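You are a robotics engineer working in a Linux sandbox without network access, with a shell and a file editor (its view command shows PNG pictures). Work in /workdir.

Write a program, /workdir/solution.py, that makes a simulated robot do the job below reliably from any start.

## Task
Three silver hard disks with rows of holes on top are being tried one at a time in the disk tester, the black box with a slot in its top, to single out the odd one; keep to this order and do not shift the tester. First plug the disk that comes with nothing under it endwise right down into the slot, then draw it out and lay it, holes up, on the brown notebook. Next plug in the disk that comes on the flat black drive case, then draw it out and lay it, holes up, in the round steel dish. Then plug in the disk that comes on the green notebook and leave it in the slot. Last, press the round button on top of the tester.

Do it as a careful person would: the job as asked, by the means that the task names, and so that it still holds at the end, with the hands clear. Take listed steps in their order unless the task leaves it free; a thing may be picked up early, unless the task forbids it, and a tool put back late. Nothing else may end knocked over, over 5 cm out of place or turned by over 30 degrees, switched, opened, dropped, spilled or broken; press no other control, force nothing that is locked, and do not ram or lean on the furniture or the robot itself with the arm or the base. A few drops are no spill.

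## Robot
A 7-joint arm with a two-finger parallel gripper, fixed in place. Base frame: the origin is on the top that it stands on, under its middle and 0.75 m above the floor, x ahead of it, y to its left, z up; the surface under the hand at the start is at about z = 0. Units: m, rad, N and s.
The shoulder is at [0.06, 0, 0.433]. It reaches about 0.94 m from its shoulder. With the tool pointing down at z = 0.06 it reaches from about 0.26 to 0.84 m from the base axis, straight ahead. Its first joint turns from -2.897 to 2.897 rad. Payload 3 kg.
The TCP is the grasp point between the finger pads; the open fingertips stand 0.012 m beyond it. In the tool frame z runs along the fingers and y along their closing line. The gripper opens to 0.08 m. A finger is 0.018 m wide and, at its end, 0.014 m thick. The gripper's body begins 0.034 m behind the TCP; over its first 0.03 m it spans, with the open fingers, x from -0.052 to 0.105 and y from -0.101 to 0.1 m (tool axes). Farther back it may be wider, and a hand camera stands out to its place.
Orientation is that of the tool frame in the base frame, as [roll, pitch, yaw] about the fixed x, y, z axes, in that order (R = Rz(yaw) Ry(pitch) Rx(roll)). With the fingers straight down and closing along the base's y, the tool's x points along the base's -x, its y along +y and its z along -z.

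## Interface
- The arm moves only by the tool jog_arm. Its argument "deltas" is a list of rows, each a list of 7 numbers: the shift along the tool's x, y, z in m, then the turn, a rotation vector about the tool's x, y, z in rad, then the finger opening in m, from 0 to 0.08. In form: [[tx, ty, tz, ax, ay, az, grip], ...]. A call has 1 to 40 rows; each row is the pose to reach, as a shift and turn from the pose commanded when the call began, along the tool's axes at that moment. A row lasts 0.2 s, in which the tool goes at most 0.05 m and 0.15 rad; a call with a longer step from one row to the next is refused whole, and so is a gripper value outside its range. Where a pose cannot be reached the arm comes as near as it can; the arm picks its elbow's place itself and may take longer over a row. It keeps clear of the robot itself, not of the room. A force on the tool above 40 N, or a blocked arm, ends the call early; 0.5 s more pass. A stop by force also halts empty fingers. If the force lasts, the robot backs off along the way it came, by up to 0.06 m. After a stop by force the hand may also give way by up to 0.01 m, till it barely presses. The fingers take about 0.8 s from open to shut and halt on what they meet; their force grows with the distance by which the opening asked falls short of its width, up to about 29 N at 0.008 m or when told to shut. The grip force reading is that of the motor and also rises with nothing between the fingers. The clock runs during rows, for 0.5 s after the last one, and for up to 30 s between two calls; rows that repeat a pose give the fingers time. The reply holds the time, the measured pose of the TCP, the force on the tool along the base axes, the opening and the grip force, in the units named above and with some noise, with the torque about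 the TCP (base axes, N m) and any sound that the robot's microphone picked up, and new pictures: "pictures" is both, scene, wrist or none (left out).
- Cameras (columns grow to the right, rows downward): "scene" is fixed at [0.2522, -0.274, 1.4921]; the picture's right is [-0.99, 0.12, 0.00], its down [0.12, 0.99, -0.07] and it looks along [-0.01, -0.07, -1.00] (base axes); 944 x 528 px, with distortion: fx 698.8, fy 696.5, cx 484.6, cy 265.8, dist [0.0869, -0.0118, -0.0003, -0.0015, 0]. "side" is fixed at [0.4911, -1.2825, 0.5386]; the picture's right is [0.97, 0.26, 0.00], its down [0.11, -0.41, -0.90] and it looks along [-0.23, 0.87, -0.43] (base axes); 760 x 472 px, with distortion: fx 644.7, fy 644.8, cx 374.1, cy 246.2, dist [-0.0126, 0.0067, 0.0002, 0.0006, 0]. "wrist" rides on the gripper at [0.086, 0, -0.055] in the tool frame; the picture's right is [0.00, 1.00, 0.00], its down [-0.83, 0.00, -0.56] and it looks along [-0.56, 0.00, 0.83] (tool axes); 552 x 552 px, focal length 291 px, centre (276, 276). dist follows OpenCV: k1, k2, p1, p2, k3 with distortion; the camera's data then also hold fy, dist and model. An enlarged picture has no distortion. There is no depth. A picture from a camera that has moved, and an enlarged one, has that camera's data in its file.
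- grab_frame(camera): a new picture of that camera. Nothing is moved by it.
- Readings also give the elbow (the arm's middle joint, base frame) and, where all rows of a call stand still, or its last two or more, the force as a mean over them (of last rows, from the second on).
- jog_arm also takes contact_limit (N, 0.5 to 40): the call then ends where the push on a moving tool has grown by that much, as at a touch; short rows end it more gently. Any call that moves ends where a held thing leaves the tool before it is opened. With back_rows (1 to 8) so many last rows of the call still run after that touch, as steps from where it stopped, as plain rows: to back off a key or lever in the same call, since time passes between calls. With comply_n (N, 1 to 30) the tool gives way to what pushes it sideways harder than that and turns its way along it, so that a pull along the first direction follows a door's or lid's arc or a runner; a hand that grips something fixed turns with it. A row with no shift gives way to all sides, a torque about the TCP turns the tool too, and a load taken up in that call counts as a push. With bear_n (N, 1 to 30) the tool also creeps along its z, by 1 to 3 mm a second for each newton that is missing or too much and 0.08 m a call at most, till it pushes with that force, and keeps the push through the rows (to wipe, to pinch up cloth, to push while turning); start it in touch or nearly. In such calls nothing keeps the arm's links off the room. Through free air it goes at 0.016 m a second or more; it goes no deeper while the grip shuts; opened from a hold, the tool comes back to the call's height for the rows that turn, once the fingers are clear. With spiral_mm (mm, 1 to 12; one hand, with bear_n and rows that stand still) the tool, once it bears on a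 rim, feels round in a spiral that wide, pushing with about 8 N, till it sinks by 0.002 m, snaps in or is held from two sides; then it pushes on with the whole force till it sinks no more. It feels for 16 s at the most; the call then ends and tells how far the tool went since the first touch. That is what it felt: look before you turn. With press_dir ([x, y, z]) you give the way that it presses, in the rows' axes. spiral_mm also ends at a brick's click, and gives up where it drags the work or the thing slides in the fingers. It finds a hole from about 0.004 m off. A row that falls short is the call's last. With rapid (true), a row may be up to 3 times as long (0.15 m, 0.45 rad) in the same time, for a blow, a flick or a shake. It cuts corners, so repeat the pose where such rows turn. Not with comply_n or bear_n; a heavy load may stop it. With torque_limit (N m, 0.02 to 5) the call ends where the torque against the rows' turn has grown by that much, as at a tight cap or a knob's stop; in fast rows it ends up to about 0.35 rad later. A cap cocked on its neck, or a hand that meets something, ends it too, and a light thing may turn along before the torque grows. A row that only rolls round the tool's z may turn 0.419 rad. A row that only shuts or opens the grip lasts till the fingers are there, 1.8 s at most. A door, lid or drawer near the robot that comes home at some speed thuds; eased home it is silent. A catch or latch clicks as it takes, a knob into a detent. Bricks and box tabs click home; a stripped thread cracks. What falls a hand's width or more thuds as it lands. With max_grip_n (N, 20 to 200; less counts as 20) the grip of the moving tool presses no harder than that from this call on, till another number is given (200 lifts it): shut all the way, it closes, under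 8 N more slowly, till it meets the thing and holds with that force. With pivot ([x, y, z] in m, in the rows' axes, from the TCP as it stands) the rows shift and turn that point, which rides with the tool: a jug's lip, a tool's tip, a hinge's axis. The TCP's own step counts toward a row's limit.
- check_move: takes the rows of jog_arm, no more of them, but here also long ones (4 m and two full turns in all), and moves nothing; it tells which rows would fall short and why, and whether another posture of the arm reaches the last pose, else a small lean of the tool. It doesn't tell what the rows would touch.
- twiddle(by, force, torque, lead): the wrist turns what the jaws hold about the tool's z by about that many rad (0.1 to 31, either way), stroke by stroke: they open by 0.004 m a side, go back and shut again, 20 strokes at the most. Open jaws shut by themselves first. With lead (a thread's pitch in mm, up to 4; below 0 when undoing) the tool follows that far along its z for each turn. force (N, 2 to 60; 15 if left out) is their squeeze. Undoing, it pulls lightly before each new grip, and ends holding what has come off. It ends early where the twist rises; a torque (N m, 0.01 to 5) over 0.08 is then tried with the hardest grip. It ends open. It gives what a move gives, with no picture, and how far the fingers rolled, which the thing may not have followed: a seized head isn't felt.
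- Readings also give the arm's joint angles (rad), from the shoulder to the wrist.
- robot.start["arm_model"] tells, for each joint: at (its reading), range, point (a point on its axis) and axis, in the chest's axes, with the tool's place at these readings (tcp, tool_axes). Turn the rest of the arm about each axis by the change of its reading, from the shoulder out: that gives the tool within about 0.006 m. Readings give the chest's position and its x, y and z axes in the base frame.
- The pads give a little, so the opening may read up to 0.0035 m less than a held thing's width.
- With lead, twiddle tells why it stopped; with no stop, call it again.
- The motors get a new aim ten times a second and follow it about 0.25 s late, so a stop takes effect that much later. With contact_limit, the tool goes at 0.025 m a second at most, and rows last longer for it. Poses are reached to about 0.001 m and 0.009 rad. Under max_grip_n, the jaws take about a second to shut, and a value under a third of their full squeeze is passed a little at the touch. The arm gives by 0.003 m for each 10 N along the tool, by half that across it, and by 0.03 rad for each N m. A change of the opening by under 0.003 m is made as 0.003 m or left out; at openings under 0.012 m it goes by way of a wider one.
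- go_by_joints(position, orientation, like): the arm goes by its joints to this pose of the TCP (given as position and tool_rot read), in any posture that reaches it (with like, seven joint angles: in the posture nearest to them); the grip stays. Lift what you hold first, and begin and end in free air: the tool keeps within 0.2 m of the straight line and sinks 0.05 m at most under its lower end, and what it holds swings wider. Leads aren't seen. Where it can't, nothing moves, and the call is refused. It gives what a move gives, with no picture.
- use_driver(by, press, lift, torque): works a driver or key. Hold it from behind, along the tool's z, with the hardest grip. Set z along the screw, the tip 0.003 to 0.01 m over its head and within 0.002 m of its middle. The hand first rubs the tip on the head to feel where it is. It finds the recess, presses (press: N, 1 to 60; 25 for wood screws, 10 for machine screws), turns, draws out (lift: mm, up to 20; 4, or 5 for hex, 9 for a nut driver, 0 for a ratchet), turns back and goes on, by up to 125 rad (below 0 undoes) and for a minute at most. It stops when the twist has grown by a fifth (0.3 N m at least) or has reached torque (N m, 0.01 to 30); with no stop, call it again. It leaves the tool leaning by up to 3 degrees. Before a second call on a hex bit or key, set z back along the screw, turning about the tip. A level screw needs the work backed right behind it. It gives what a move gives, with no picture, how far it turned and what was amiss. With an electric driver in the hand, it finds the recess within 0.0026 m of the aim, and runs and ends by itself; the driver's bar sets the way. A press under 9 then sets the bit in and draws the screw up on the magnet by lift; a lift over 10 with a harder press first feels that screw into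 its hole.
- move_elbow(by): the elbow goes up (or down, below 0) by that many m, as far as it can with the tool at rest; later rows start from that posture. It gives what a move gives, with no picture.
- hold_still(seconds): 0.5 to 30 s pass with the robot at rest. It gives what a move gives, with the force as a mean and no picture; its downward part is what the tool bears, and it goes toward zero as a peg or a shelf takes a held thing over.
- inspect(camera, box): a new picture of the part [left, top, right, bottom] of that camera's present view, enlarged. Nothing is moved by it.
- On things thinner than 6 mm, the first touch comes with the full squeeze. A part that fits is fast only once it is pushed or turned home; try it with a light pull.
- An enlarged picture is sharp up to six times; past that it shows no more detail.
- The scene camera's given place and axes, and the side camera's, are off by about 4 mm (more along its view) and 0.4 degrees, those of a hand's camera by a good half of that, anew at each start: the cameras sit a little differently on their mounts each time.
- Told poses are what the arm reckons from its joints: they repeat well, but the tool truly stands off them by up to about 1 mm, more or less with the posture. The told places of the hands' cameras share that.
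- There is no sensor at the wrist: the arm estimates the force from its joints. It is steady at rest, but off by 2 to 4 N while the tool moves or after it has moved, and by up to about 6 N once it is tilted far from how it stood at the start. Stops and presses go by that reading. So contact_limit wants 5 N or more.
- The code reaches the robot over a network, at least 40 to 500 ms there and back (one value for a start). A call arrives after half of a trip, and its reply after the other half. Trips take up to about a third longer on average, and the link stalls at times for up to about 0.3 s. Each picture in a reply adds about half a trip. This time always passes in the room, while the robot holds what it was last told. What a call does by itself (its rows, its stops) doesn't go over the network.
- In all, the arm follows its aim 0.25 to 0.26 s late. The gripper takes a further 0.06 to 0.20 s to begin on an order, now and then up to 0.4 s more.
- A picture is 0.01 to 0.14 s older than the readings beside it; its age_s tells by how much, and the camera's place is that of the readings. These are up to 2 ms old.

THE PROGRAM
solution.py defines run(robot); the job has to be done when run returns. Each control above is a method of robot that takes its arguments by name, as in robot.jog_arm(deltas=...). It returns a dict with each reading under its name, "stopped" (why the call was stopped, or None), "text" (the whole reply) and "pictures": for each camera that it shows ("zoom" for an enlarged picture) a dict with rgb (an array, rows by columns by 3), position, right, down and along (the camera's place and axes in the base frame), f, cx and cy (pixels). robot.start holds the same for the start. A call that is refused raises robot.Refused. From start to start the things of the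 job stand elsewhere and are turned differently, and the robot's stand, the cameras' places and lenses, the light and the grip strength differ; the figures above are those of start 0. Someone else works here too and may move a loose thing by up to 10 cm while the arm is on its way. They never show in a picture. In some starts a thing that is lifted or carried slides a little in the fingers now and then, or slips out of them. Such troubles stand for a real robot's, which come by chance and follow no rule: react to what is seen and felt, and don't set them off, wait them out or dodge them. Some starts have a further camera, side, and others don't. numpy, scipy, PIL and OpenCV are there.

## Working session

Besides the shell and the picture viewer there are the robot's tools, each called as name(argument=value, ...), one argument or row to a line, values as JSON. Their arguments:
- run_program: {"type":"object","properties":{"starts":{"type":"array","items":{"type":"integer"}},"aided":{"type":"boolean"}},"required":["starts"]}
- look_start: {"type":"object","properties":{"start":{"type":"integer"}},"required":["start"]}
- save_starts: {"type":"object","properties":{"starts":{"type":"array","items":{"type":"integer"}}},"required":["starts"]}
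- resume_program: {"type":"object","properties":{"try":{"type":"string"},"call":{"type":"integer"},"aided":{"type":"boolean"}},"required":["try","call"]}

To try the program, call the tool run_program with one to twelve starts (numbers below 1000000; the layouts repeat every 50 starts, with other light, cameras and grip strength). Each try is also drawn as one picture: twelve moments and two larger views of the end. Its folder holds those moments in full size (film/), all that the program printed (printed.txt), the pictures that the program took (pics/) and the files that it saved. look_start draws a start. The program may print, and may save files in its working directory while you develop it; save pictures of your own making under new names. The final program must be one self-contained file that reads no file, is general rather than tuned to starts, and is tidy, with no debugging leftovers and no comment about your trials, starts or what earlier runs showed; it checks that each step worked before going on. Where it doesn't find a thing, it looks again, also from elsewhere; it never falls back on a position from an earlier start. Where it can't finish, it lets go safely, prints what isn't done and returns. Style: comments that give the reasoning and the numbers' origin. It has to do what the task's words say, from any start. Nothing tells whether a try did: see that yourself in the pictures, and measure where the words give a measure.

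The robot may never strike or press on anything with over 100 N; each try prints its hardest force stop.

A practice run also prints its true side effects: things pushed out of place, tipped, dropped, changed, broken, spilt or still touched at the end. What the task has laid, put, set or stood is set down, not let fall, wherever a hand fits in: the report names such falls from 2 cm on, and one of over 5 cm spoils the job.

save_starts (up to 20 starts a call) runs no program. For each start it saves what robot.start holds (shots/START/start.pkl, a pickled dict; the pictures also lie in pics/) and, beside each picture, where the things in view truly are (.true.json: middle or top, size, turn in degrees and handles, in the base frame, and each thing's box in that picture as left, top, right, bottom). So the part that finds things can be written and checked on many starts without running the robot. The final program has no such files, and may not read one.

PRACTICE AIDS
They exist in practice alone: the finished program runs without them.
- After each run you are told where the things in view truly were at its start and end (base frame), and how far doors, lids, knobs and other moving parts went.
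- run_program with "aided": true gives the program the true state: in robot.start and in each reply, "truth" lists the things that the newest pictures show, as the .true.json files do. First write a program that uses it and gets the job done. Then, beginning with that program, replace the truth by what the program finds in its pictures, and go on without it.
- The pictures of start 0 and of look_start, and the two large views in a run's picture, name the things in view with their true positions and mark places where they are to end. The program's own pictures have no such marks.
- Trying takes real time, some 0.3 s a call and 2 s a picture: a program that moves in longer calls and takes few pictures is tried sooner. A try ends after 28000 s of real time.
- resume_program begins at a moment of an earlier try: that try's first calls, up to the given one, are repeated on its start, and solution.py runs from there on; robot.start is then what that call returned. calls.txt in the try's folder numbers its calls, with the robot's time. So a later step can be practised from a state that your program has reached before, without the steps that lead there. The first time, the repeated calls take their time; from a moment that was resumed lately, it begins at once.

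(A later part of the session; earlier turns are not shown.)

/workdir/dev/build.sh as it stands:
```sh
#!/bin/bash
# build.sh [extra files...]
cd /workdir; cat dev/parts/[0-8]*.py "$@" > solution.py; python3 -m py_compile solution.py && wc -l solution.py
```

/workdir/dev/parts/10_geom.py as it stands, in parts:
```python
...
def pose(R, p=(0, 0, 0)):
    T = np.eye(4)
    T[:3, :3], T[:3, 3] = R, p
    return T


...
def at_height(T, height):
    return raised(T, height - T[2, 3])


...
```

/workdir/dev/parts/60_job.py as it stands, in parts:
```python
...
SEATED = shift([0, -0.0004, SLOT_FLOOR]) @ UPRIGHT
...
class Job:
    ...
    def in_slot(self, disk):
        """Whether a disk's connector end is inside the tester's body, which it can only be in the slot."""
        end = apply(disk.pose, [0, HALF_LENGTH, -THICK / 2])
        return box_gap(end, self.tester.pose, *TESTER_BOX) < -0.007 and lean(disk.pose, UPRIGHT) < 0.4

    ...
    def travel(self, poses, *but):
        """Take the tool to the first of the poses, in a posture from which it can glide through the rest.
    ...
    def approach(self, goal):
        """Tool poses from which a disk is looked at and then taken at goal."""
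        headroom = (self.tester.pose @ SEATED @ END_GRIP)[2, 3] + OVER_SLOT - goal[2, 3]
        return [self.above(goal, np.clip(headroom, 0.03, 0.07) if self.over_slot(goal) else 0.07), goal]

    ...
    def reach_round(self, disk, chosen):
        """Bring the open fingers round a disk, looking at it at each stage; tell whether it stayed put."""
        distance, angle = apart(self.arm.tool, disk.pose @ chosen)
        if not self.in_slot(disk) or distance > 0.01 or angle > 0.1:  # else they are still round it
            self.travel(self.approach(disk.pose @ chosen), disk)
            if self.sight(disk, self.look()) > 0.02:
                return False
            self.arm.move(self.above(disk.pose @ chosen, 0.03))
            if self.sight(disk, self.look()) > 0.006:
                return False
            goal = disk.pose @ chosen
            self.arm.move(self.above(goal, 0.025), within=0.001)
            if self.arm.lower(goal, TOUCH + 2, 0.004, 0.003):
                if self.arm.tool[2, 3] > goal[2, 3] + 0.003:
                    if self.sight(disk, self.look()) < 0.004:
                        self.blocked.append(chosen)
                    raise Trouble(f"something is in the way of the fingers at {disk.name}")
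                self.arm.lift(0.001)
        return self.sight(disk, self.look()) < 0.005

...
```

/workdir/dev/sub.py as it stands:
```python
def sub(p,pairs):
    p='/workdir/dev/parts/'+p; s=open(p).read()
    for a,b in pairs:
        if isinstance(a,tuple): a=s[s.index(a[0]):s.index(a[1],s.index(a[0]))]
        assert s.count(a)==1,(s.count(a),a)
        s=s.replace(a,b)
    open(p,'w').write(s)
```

```bash
cd /workdir; cat dev/parts/50_eyes.py; cat dev/hook.py dev/stress2.py dev/rep.sh
```

```text
class Thing:
    """One of the things of the job: its looks, how it may rest, and where it was last seen."""
    rests, turns = [np.eye(4)], 72
    spread = 0.005, 0.005, 0.002, 0.004, 0.004, 0.04  # it stands level on the bench
    least = 0.6  # seen from near by, chance edges score up to about 0.4 and the real thing 0.75 or more

    def __init__(self, name):
        self.name, self.pose, self.lost, self.hints = name, None, True, []

    def settled(self, T):
        """The pose T with the noise taken out that the way of resting rules out."""
        return level(*T[:2, 3], T[2, 3].clip(-0.002, 0.002), yaw_of(T))

    def guesses(self, view, middle, half, count):
        """Rough poses within half of middle in which a picture may show the thing."""
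        return [T for rest in self.rests for T in view.search(self.outline, rest, middle * [1, 1, 0], half, count, self.turns)]

    def match(self, view, guess, wider=1, floor=-1.0):
        """Score and pose of the best match near a guess; what is lower than floor is hidden."""
        return view.track(self.outline, guess, wider * np.array(self.spread), floor)

    def convincing(self, score, T, view, expected=False):
        """Whether a match in a picture can be believed. expected: it lies where the thing was last seen."""
        return score >= self.least

    def coloured_right(self, view, T):
        return True

    def boxes(self):
        return [] if self.pose is None else [(self.pose, *self.box)]


class Tester(Thing):
    outline, box = TESTER, TESTER_BOX


class Notebook(Thing):
    outline, box = NOTEBOOK, ([-0.05, -0.075, 0], [0.05, 0.075, NOTEBOOK_TOP])
    least = 0.7  # its two long sides alone make 0.5
    seat, leeway = NOTEBOOK_TOP, 0.025

    def coloured_right(self, view, T):
        """Red over blue is about 4.5 times as high on the cover as on the stripe, under any colour cast."""
        cover, stripe = (view.colour(apply(T, [[x, y, NOTEBOOK_TOP] for x in np.linspace(-0.04, 0.04, 9) for y in ys]))
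                         for ys in ((-0.04, 0.0, 0.06), (-0.066,)))
        return cover[0] / cover[2] > 2.5 * stripe[0] / stripe[2]


class Dish(Thing):
    outline, turns = DISH, 1
    least = 0.55
    seat, leeway = DISK_SEAT, 0.015

    def boxes(self):
        """Three boxes, turned against each other, cover the circle."""
        high = np.array([DISH_RADIUS, DISH_RADIUS / 2, DISH_RIM])
        return [(self.pose @ turn(k * np.pi / 3 * Z), high * [-1, -1, 0], high) for k in range(3) if self.pose is not None]


class Disk(Thing):
    outline, box, turns = DISK, DISK_BOX, 48
    rests = [raised(rest, height) for rest in (HOLES_UP, HOLES_DOWN) for height in (0.002, 0.018)]
    spread = 0.005, 0.005, 0.005, 0.08, 0.08, 0.08  # it may lean on something
    least = 0.66
    laid = False  # whether it was last set down, not let fall, where it belongs

    def guesses(self, view, middle, half, count):
        poses = super().guesses(view, middle, half, count)
        if view.lens is None:  # only the hand camera comes near enough to make out a disk that leans or stands
            poses += [T for T in view.leaning_disks() if beside(T, shift(middle)) < 1.5 * half]
            for (crest, rests), height in product(CRESTS, (0.0, 0.016)):
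                for T in view.search(crest, shift(height * Z), middle * [1, 1, 0], half, count, 96):
                    poses += [T @ turn(yaw * Z) @ rest for yaw in (0, np.pi) for rest in rests]
        return poses

    def match(self, view, guess, wider=1, floor=-1.0):
        """From behind, a disk's outline is nearly the same at both ends, and other rectangles resemble it.
        Its label settles both: the printed end has 2.3 to 7 times the contrast of the blank one."""
        if abs(guess[2, 2]) < 0.01 and floor < 0:  # standing free, it cannot lean
            vertical = np.abs(guess[2, :3])
            wider = wider * np.concatenate([1 - 0.6 * vertical, 0.12 + 0.88 * vertical])
        score, T = super().match(view, guess, wider, floor)
        if view.squareness(T) < -0.3 and floor < 0:
            ratio = view.contrast(apply(T, PRINT), floor) / view.contrast(apply(T @ turn(np.pi * Z), PRINT), floor)
            if ratio < 1 / 1.5:
                ratio, (score, T) = 1 / ratio, super().match(view, T @ turn(np.pi * Z), 1, floor)
            score *= 1 if ratio > 2 else 0.85
        return score, T

    def convincing(self, score, T, view, expected=False):
        """Seen end on, a disk is just a few straight lines, which other things have too, and scores
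        from 0.48; so such a match counts only where the disk is expected. Its back is less telling than
        its holes, and a part of it could be the corner of any book."""
        face = view.squareness(T)
        if expected:
            return score >= 0.6 if abs(face) > 0.45 else score >= 0.42 and not self.lost
        holes = apply(T, HOLES)
        shown = view.shows(view.pixels(holes if face > 0 else apply(T, box_points(*DISK_BOX, 0.01)))).mean()
        return score >= self.least + 0.06 * (face < 0) and abs(face) > 0.3 and shown > 0.65 and holes[:, 2].min() > -0.015

    def boxes(self):
        """A lost disk may be standing anywhere near to where it was last."""
        if self.lost and self.pose is not None:
            return [(level(*self.pose[:2, 3], 0, 0), [-0.08, -0.08, 0], [0.08, 0.08, 0.112])]
        return super().boxes()

    def settled(self, T):
        for rest in (HOLES_UP, HOLES_DOWN, UPRIGHT):
            if lean(T, rest) < 0.035:
                return at_height(levelled(T, rest), max(T[2, 3], rest[2, 3]))  # it cannot be in the bench
        return T


class Eyes:
    """Takes pictures and finds things in them."""

    def __init__(self, arm):
        self.arm = arm
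        self.mount = np.eye(4)  # how the hand camera truly sits, against its told place
        self.area = ANYWHERE  # the box in which the things of the job can be

    def view(self, camera="wrist"):
        picture = self.arm.call("grab_frame", camera=camera)["pictures"][camera]
        if camera != "wrist":
            return View(picture)
        view, inner = View(picture, self.mount), self.arm.opening / 2
        view.hide(self.arm.tool, ([-0.03, -0.1, -0.05], [0.02, 0.1, -0.034]))
        for side in (self.arm.tool, self.arm.tool @ turn(np.pi * Z)):  # each finger, from its pad to its root
            view.hide(side, ([-0.01, inner, -0.013], [0.01, inner + 0.018, 0.013]),
                      ([-0.013, inner + 0.009, -0.04], [0.013, inner + 0.04, -0.03]))
        return view

    def close_up(self, camera, view, points):
        """An enlarged picture of the part of a fixed camera's view that holds the points."""
        pixels, size = view.pixels(points), np.array(view.free.shape[::-1])
        half = np.clip(0.7 * (np.ptp(pixels, axis=0) / size).max(), 1 / 12, 0.5) * size
        middle = np.clip((pixels.min(0) + pixels.max(0)) / 2, half, size - half)
        box = np.concatenate([middle - half, middle + half]).round().astype(int).tolist()
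        return View(self.arm.call("inspect", camera=camera, box=box)["pictures"]["zoom"])

    def matches(self, thing, view, camera, middle, half, count):
        """Up to count places within half of middle where a picture shows something that looks like
        the thing, as (score, pose, view), the best first."""
        guesses = thing.guesses(view, middle, half, count + 3) + thing.hints + ([] if thing.pose is None else [thing.pose])
        guesses = [view.fit(thing.outline, T, thing.spread) for T in guesses if box_gap(T[:3, 3], *self.area) < 0]
        guesses.sort(key=lambda guess: -guess[0])
        # What is seen edge on cannot be judged, but is worth a look in the next pictures.
        thing.hints = [T for score, T in guesses if score > 0.5 and abs(view.squareness(T)) < 0.3][:20] + thing.hints[:40]
        guesses = [T for score, T in guesses if score > 0.25 and thing.coloured_right(view, T) and thing.convincing(1, T, view)]
        places, near_views = [], []
        # A second pass allows for guesses that are farther off.
        for wider, T in [(1, T) for T in guesses[:6 * count + 4]] + [(3, T) for T in guesses[:3 * count]]:
            # A fixed camera is too far off to tell a thing from chance edges without enlarging it.
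            near = view if camera == "wrist" else next((v for P, v in near_views if beside(T, P) < 0.02), None)
            if near is None and len(near_views) < count + 3:
                near = self.close_up(camera, view, apply(T, thing.outline[:, :3]))
                near_views.append((T, near))
            if near is not None:
                score, T = thing.match(near, T, wider)
                if thing.convincing(score, T, near):
                    places = self.distinct(places + [(score, T, near)])
            if len(places) >= count and places[count - 1][0] > 0.8:
                break
        return places[:count]

    def search(self, thing, view, camera, middle, half, twins=(), count=1):
        """Like matches, but leaving out the other disks, whose last poses are twins. One that is plainly
        in its place is blanked out. Any other may have been knocked or moved, by up to 12 cm, so it
        claims the match that lies most like it did, unless that is a disk which has fallen on top of it."""
        doubtful = []
        for P in twins:
            score, T = view.track(DISK, P, thing.spread) if camera == "wrist" else (0, P)
            if score > 0.7:
                view.hide(T, np.array(DISK_BOX) + [[-0.002], [0.002]])
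            elif beside(P, shift(middle)) < 1.5 * half + 0.12:
                doubtful.append(P)
        places = self.matches(thing, view, camera, middle, half, count + len(doubtful))
        for P in doubtful:
            def on_top(T):
                near = camera == "wrist" and np.linalg.norm(view.camera[:3, 3] - T[:3, 3]) < 0.32  # else heights are unsure
                return thing.lost and (lean(T, P) > 0.35 or near and T[2, 3] > P[2, 3] + 0.007)

            alike = [T for _, T, _ in places if beside(T, P) < 0.12 and not on_top(T)]
            if alike:
                twin = min(alike, key=lambda T: change(P, T))[:3, 3]
                places = [place for place in places  # a second match in line with it is the same disk
                          if np.linalg.norm(view.pixels(place[1][:3, 3]) - view.pixels(twin)) > 0.04 * view.scale(twin)]
        return places[:count]

    @staticmethod
    def distinct(found):
        """Of matches that overlap, keep the best."""
        places = []
        for place in sorted(found, key=lambda place: -place[0]):
            if all(beside(place[1], other[1]) > 0.04 for other in places):
                places.append(place)
        return places

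    def calibrate(self, sightings):
        """Find how the hand camera sits from (view, pose) of one disk that lies on the bare bench: the
        mount is right when all views agree on a level disk, and one at about the bench's height."""
        def misses(x):
            mount, disk = motion(x[:6]), level(*x[6:])
            rows = [twist(inv(disk) @ view.told @ mount @ inv(view.camera) @ T) / np.repeat([0.0006, 0.005], 3)
                    for view, T in sightings]
            return np.concatenate(rows + [x[:6] / np.repeat([0.003, 0.005], 3), [(x[8] - THICK) / 0.0007]])

        T = sightings[0][1]
        best = least_squares(misses, [0] * 6 + [*T[:3, 3], yaw_of(T)], loss="soft_l1", f_scale=2, x_scale=0.002)
        if np.abs(best.fun[:-7]).max() > 5:
            raise Trouble("the views of the disk do not agree")
        self.mount = motion(best.x[:6])




# ======== development hook
import time, pickle, traceback
np.set_printoptions(precision=1, suppress=True, linewidth=200)
_L = open('log.txt', 'w'); _S = dict(n=0, t=0, truth=None, depth=0, pic=0)
def _log(*a):
    print(f"[{_S['n']:3d} {_S['t']:5.0f}]", ' ' * _S['depth'], *a, file=_L, flush=True)
_NAMES = {'Disk': 'spare disk', 'Tester': 'disk tester bay', 'Notebook': 'brown notebook', 'Dish': 'steel parts dish'}
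def _err(thing, T):
    ts = [t for t in _S['truth'] or [] if t['name'] == _NAMES[type(thing).__name__]]
    if not ts: return ''
    c = apply(T, {'Disk': [0, -0.005, -0.005], 'Tester': [0, 0, 0.02], 'Notebook': [0, 0, 0.004], 'Dish': [0, 0, 0.021]}[type(thing).__name__])
    t = min(ts, key=lambda t: np.linalg.norm(t.get('centre', t.get('top')) - c)); e = (c - t.get('centre', t.get('top'))) * 1000
    return f"err {e}" + (f" tilt {np.degrees(np.arccos(np.clip(T[2,2],-1,1))):.1f}/{t['tilt']}" if 'tilt' in t and isinstance(thing, Disk) else '') + (' <<<' if np.abs(e).max() > 4.5 else '')
_call = Arm.call
def _c(self, control, **k):
    _S['n'] += 1
    inner = self.robot
    class P:
        Refused = inner.Refused
        def __getattr__(s, name):
            def f(**kk):
                r = getattr(inner, name)(**kk); _S['t'] = r.get('t') or _S['t']
                if r.get('pictures'): _S['pic'] += 1
                if r.get('truth') and r.get('pictures'): _S['truth'] = r['truth']
                h = [l for l in r['text'].splitlines() if l.startswith('heard')]
                if h or (r.get('stopped') and 'as much as was asked' not in r['stopped']): _log('>>', name, r.get('stopped'), h)
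                if name == 'go_by_joints' and self.holding and _S.get('job') and _S['job'].bench is not None: _S.setdefault('way', []).append(apply(inv(_S['job'].bench), r['position']))
                return r
            return f
    self.robot = P()
    try: return _call(self, control, **k)
    finally: self.robot = inner
Arm.call = _c
def _wrap(cls, name, after=None, quiet=False):
    f = getattr(cls, name)
    def g(self, *a, **k):
        if not quiet: _log(name, *[x.name for x in a if isinstance(x, Thing)]); _S['depth'] += 1
        try:
            r = f(self, *a, **k)
            if after: after(self, r, *a, **k)
            return r
        except Trouble as e:
            if not getattr(e, 'told', 0): e.told = 1; _log('TROUBLE in', name, ':', e, 'pic', _S['pic'], 'scores', np.round(_S.get('sc', [])[-4:], 2).tolist())
            raise
        finally:
            if not quiet: _S['depth'] -= 1
    setattr(cls, name, g)
def _b(j, T): return (apply(inv(j.bench), T[:3, 3]) if j.bench is not None else T[:3, 3]) * 1000
_wrap(View, 'track', lambda v, r, *a, **k: _S.setdefault('sc', []).append(r[0]), True)
def _sc():
    s = _S.get('sc', []); _S['sc'] = []; return f'{s[0]:.2f}' + (f' max {max(s):.2f} n{len(s)}' if len(s) > 1 else '') if s else ''
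def _look(j, v):
    if j.held:
        g = min((FLAT_GRIP, END_GRIP, BACK_GRIP), key=lambda g: apart(g, inv(j.in_hand))[1]); e = twist(j.in_hand @ g)
        _log('look pic', _S['pic'], _sc(), 'in hand', e[:3] * 1000, np.degrees(e[3:]), _err(j.held, j.held.pose))
_wrap(Job, 'look', _look, True)
_wrap(Job, 'sight', lambda j, r, t, v: _log('sight', t.name, 'pic', _S['pic'], _sc(), f'moved {r*1000:.1f}', 'at', _b(j, t.pose), _err(t, t.pose)), True)
_wrap(Arm, 'wipe', lambda a, r, w, f: _log('wipe', w * 1000, a.push), True)
_wrap(Eyes, 'search', lambda e, r, t, v, cam, *a, **k: _log('search', t.name, cam, 'pic', _S['pic'], np.round(_S.pop('sc', []), 2).tolist()[-14:], '->', [(round(float(s), 2), (T[:3, 3] * 1000).round().tolist(), _err(t, T)) for s, T, _ in r]), True)
_wrap(Eyes, 'calibrate', lambda e, r, s: _log('mount', len(s), twist(e.mount)[:3] * 1000, np.round(np.degrees(twist(e.mount)[3:]), 2).tolist()), True)
_wrap(Arm, 'lower', lambda a, r, h, *x, **k: _log('lower', r, f'left {(a.tool[2,3]-h[2,3])*1000:.1f} F {a.push}'), True)
_wrap(Arm, 'bear', lambda a, r, f, free: _log('bear', f'z {a.tool[2,3]*1000:.1f} F {a.push} free {free} click {a.clicked}'), True)
def _tr(j, r, poses, *b):
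    w = np.array(_S.pop('way', [[0, 0, 0]])) * 1000
    _log('travel', _b(j, j.arm.tool), 'q', j.arm.joints, f'gap {j.planner.clearance(j.arm.joints, j.room())[0]*1000:.0f}', f'carry Ymin {w[:,1].min():.0f} Xmax {w[:,0].max():.0f} zmax {w[:,2].max():.0f}' if j.held else '')
_wrap(Job, 'travel', _tr, True)
_wrap(Job, 'proud', lambda j, r, d: _log(f'proud {r*1000:.1f}'), True)
_wrap(Job, 'choose_grip', lambda j, r, *a: _log('grip', [i for i, g in enumerate([FLAT_GRIP, END_GRIP, BACK_GRIP] + ODD_GRIPS) if g is r]), True)
for _n in 'survey calibrate register drag tip_over plug lay pick put_aside set_down insert press push_button recover find'.split(): _wrap(Job, _n)
_wrap(Job, 'lies_on', lambda j, r, d, t: _log('lies_on', r, f'{beside(d.pose,t.pose)*1000:.1f} z {(d.pose[2,3]-THICK-t.seat)*1000:.1f} lean {np.degrees(lean(d.pose,HOLES_UP)):.1f}'), True)
_init = Job.__init__
def _i(self, robot):
    _init(self, robot); _S['job'] = self
Job.__init__ = _i
_wrap(Job, 'visit', lambda j, r, o: r or _log('visit failed'), True)
_note = Arm.note
def _n(self, reply):
    _note(self, reply); j = _S.get('job')
    if j is not None and j.bench is not None:
        g = self.planner.clearance(self.joints, [(j.bench, *b) for b in FURNITURE[:5]])[0]
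        g2 = self.planner.clearance(self.joints, [(j.bench, *b) for b in FURNITURE[:5]], sway=0.03)[0]
        if g2 < 0.0 and g2 < g - 0.001: _log('LINK <<<', f'{g2*1000+30:.0f}', self.joints)
Arm.note = _n
_wrap(Job, 'novelties', lambda j, r, t: _log('novelties', [(p * 1000).round() for p in r], [_err(t, shift(p)) for p in r]), True)


# ======== stress test: let the disk go over or in the slot
_R = np.random.default_rng(int(time.time())); _S['left'] = 4
_call2 = Arm.call
def _c2(self, control, **k):
    j = _S['job']
    if self.holding and control == 'jog_arm' and j.over_slot(self.tool) and _S['left'] and len(k['deltas']) > 3 and _R.random() < 0.3:
        _S['left'] -= 1
        k['deltas'] = k['deltas'][:1 + int(_R.integers(len(k['deltas'])))]
        _call2(self, control, **k); self.holding = False
        _call2(self, 'jog_arm', deltas=[[0.0] * 6 + [0.076]] * 2); _call2(self, 'jog_arm', deltas=[[0.0] * 6 + [0.076]] * 2)
        _log('INJECT at', _b(j, self.tool), control)
        raise Dropped('injected')
    return _call2(self, control, **k)
Arm.call = _c2
def run(robot):
    job = Job(robot); d = job.disks[0]
    steps = [(job.survey,), (job.calibrate,), (job.register,)] + [(job.plug, d), (job.put_aside_, d), (job.plug, d), (job.put_aside_, d), (job.plug, d)]
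    for n, s in enumerate(steps):
        if not job.persist(*s): print('FAILED at step', n); break
        if not _S['left']: break
    job.stand_clear()
def _pa(self, d):
    self.pick(d, END_GRIP); self.put_aside(END_GRIP)
Job.put_aside_ = _pa
#!/bin/bash
# rep.sh run-prefix : short report
cd /workdir; for d in runs/$1_start*; do echo "== $d"; grep -a -E "INJECT|wipe|tip_over|TROUBLE|<<<|passed its limit|blocked|thud|proud [2-9]|lies_on False [0-9]?[0-9]\.|grip \[([2-9]|[0-9][0-9])|moved ([0-9]{2,})" $d/log.txt | grep -a -v -E "search.*(scene|side) pic.*err \[[^]]*\][^<]*<<<" | sed -E 's/ +/ /g; s/; the commanded pose.*one//; s/the (first|second|third) disk/\1/g' | cut -c1-${2:-130} | head -${3:-25}; done
```

```bash
cd /workdir/dev; cat > /tmp/e90.py <<'EOF'
from sub import sub
sub('60_job.py', [("""  # else they are still round it
            self.travel(self.approach(disk.pose @ chosen), disk)
""", """  # else they are still round it
            if self.in_slot(disk):  # the slot holds it straighter than a picture from afar can tell
                disk.pose = at_height(self.tester.pose @ SEATED, disk.pose[2, 3])
            self.travel(self.approach(disk.pose @ chosen), disk)
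""")])
EOF
PYTHONPATH=. python3 /tmp/e90.py; cd ..; dev/build.sh dev/hook.py dev/stress2.py; df -h /workdir | tail -1
```

```text
1841 solution.py
/dev/vda        252G  6.0G   76G   8% /
```

run_program(
  starts=[57,53],
  aided=true,
)

```text
start 57: the program ran to its end; ended at 378 s after 276 calls; force stops 0; side effects: none; picture: runs/045_start57/film.png
truly, at the start (base frame, m): spare disk middle [0.35, 0.045, 0.005], turned 90.0 degrees; disk tester bay top [0.45, 0.53, 0.02], turned 0.0 degrees; brown notebook middle [0.216, 0.19, 0.004], turned -34.0 degrees; spare disk middle [0.5, 0.045, 0.021], turned 90.0 degrees; steel parts dish middle [0.691, 0.512, 0.021], turned -138.0 degrees; spare disk middle [0.67, 0.045, 0.012], turned 90.0 degrees; test button middle [0.485, 0.498, 0.055], slid to -0.0 (shut 0.0, open 0.002); speaker volume knob middle [0.1, 0.534, 0.222], turned to 0.0 degrees (shut 0.0, open 270.0); black power adapter middle [0.25, 0.517, 0.039], turned 0.0 degrees; usb stick middle [0.21, 0.62, 0.328], turned 60.0 degrees; power strip middle [0.25, 0.512, 0.021], turned 0.0 degrees; small white plug middle [0.181, 0.434, 0.004], turned 154.0 degrees; disk tester cord middle [0.325, 0.551, 0.031]; black usb plug middle [0.138, 0.411, 0.004], turned -92.0 degrees; paint brush middle [0.35, 0.67, 0.331], turned 86.0 degrees; power strip switch middle [0.25, 0.604, 0.045], turned to -12.0 degrees (shut -12.0, open 12.0)
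truly, at the end (base frame, m): spare disk middle [0.452, 0.531, 0.076], turned -87.0 degrees; disk tester bay top [0.45, 0.53, 0.02], turned 0.0 degrees; brown notebook middle [0.216, 0.19, 0.004], turned -34.0 degrees; spare disk middle [0.5, 0.045, 0.021], turned 90.0 degrees; steel parts dish middle [0.691, 0.512, 0.021], turned -138.0 degrees; spare disk middle [0.67, 0.045, 0.012], turned 90.0 degrees; test button middle [0.485, 0.498, 0.055], slid to -0.0 (shut 0.0, open 0.002); disk tester middle [0.45, 0.52, 0.028], turned 0.0 degrees; disk tester cord middle [0.325, 0.551, 0.031]; black power adapter middle [0.25, 0.517, 0.039], turned 0.0 degrees; power strip middle [0.25, 0.512, 0.021], turned 0.0 degrees; power strip switch middle [0.25, 0.604, 0.045], turned to -12.0 degrees (shut -12.0, open 12.0); sponge middle [0.49, 0.67, 0.339]; laptop battery middle [0.6, 0.22, 0.009], turned 5.0 degrees; small white plug middle [0.181, 0.434, 0.004], turned 154.0 degrees; paint brush middle [0.35, 0.67, 0.331], turned 86.0 degrees
truly, parts that move: test button slides from 0 (shut) to 2 (open) mm: -0 at the start, -0 to -0 on the way, -0 at the end; speaker volume knob turns from 0 (shut) to 270 (open) degrees: 0 at the start, 0 to 0 on the way, 0 at the end; power strip switch turns from -12 (shut) to 12 (open) degrees: -12 at the start, -12 to -12 on the way, -12 at the end; brown notebook cover turns from 0 (shut) to 180 (open) degrees: -0 at the start, -0 to -0 on the way, -0 at the end; green notebook cover turns from 0 (shut) to 180 (open) degrees: -0 at the start, -0 to -0 on the way, -0 at the end
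Trouble: injected.
Trouble: injected.
Trouble: the disk slipped out of the fingers.

start 53: the program ran to its end; ended at 537 s after 368 calls; force stops 0; side effects: none; picture: runs/045_start53/film.png
truly, at the start (base frame, m): spare disk middle [0.279, -0.216, 0.005], turned 45.0 degrees; disk tester bay top [0.693, 0.057, 0.02], turned -45.0 degrees; brown notebook middle [0.302, -0.01, 0.004], turned -88.0 degrees; spare disk middle [0.386, -0.322, 0.021], turned 45.0 degrees; steel parts dish middle [0.644, -0.151, 0.021], turned -135.0 degrees; spare disk middle [0.506, -0.442, 0.012], turned 45.0 degrees; test button middle [0.695, 0.009, 0.055], slid to -0.0 (shut 0.0, open 0.002); usb stick middle [0.587, 0.29, 0.328], turned 15.0 degrees; speaker volume knob middle [0.448, 0.307, 0.222], turned to 0.0 degrees (shut 0.0, open 270.0); paint brush middle [0.721, 0.227, 0.331], turned 41.0 degrees; black power adapter middle [0.542, 0.189, 0.039], turned -45.0 degrees; brown notebook cover middle [0.302, -0.011, 0.008], turned to -0.0 degrees (shut 0.0, open 180.0); sponge middle [0.82, 0.128, 0.339]; usb stick middle [0.672, 0.318, 0.328], turned 55.0 degrees; disk tester cord middle [0.619, 0.16, 0.031]; power strip middle [0.539, 0.185, 0.021], turned -45.0 degrees
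truly, at the end (base frame, m): spare disk middle [0.693, 0.057, 0.076], turned -131.0 degrees; disk tester bay top [0.693, 0.057, 0.02], turned -45.0 degrees; brown notebook middle [0.302, -0.01, 0.004], turned -88.0 degrees; spare disk middle [0.386, -0.322, 0.021], turned 45.0 degrees; steel parts dish middle [0.644, -0.151, 0.021], turned -135.0 degrees; spare disk middle [0.506, -0.442, 0.012], turned 45.0 degrees; test button middle [0.695, 0.01, 0.055], slid to -0.0 (shut 0.0, open 0.002); disk tester middle [0.686, 0.05, 0.028], turned -45.0 degrees; disk tester cord middle [0.619, 0.16, 0.031]; black power adapter middle [0.542, 0.189, 0.039], turned -45.0 degrees; power strip middle [0.539, 0.185, 0.021], turned -45.0 degrees; power strip switch middle [0.603, 0.25, 0.045], turned to -12.0 degrees (shut -12.0, open 12.0); sponge middle [0.82, 0.128, 0.339]; small white plug middle [0.435, 0.18, 0.004], turned 109.0 degrees; paint brush middle [0.721, 0.227, 0.331], turned 41.0 degrees; laptop battery middle [0.58, -0.268, 0.009], turned -40.0 degrees
truly, parts that move: test button slides from 0 (shut) to 2 (open) mm: -0 at the start, -0 to -0 on the way, -0 at the end; speaker volume knob turns from 0 (shut) to 270 (open) degrees: 0 at the start, 0 to 0 on the way, 0 at the end; brown notebook cover turns from 0 (shut) to 180 (open) degrees: -0 at the start, -0 to -0 on the way, -0 at the end; green notebook cover turns from 0 (shut) to 180 (open) degrees: -0 at the start, -0 to -0 on the way, -0 at the end; power strip switch turns from -12 (shut) to 12 (open) degrees: -12 at the start, -12 to -12 on the way, -12 at the end; bottom left parts cabinet drawer slides from 0 (shut) to 125 (open) mm: 0 at the start, 0 to 0 on the way, 0 at the end
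Trouble: injected.
Trouble: injected.
Trouble: injected.
Trouble: injected.
```

```bash
cd /workdir; dev/rep.sh 045 140 30; grep -a -c "LINK" runs/045_*/log.txt
```

```text
== runs/045_start53
[ 86 116] INJECT at [ 0. -2.7 121. ] jog_arm
[ 86 116] TROUBLE in lower : injected pic 31 scores []
[ 93 127] sight first pic 32 0.77 moved 15.9 at [-1.7 9.2 76.7] err [0.2 0.6 0.2] tilt 90.0/95
[112 151] INJECT at [ -1.2 -81.1 150.4] jog_arm
[112 151] TROUBLE in travel : injected pic 37 scores []
[115 154] TROUBLE in sight : first is not where it was pic 38 scores []
[247 352] INJECT at [ -0.7 -1.8 141.3] jog_arm
[247 352] TROUBLE in insert : injected pic 72 scores []
[253 361] sight first pic 73 0.74 moved 40.8 at [-1.7 6.6 77.2] err [1.1 1.3 1.3] tilt 84.1/89
[267 381] INJECT at [ 0.2 -8.2 138.4] jog_arm
[267 381] TROUBLE in pick : injected pic 76 scores []
[274 392] sight first pic 77 moved 265.7 at [ -6.1 -145.3 1.4] err [ 0.2 0.2 -0. ] tilt 180.0/180
[283 416] wipe [-115.9 -30.9 0. ] 6.7
[287 421] grip [20]
[304 447] grip [2]
== runs/045_start57
[131 165] INJECT at [ -0.3 -1.6 105.1] jog_arm
[131 165] TROUBLE in lower : injected pic 42 scores []
[182 226] INJECT at [ -0.2 -80.6 147.1] jog_arm
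[182 226] TROUBLE in travel : injected pic 55 scores []
[185 228] TROUBLE in sight : first is not where it was pic 56 scores []
[212 282] TROUBLE in lower : the disk slipped out of the fingers pic 63 scores []
[215 284] TROUBLE in sight : first is not where it was pic 64 scores []
runs/045_start53/log.txt:0
runs/045_start57/log.txt:0
```

```bash
cd /workdir; dev/build.sh dev/hook.py; cp -r dev/parts /tmp/parts_1845
```

```text
1815 solution.py
```

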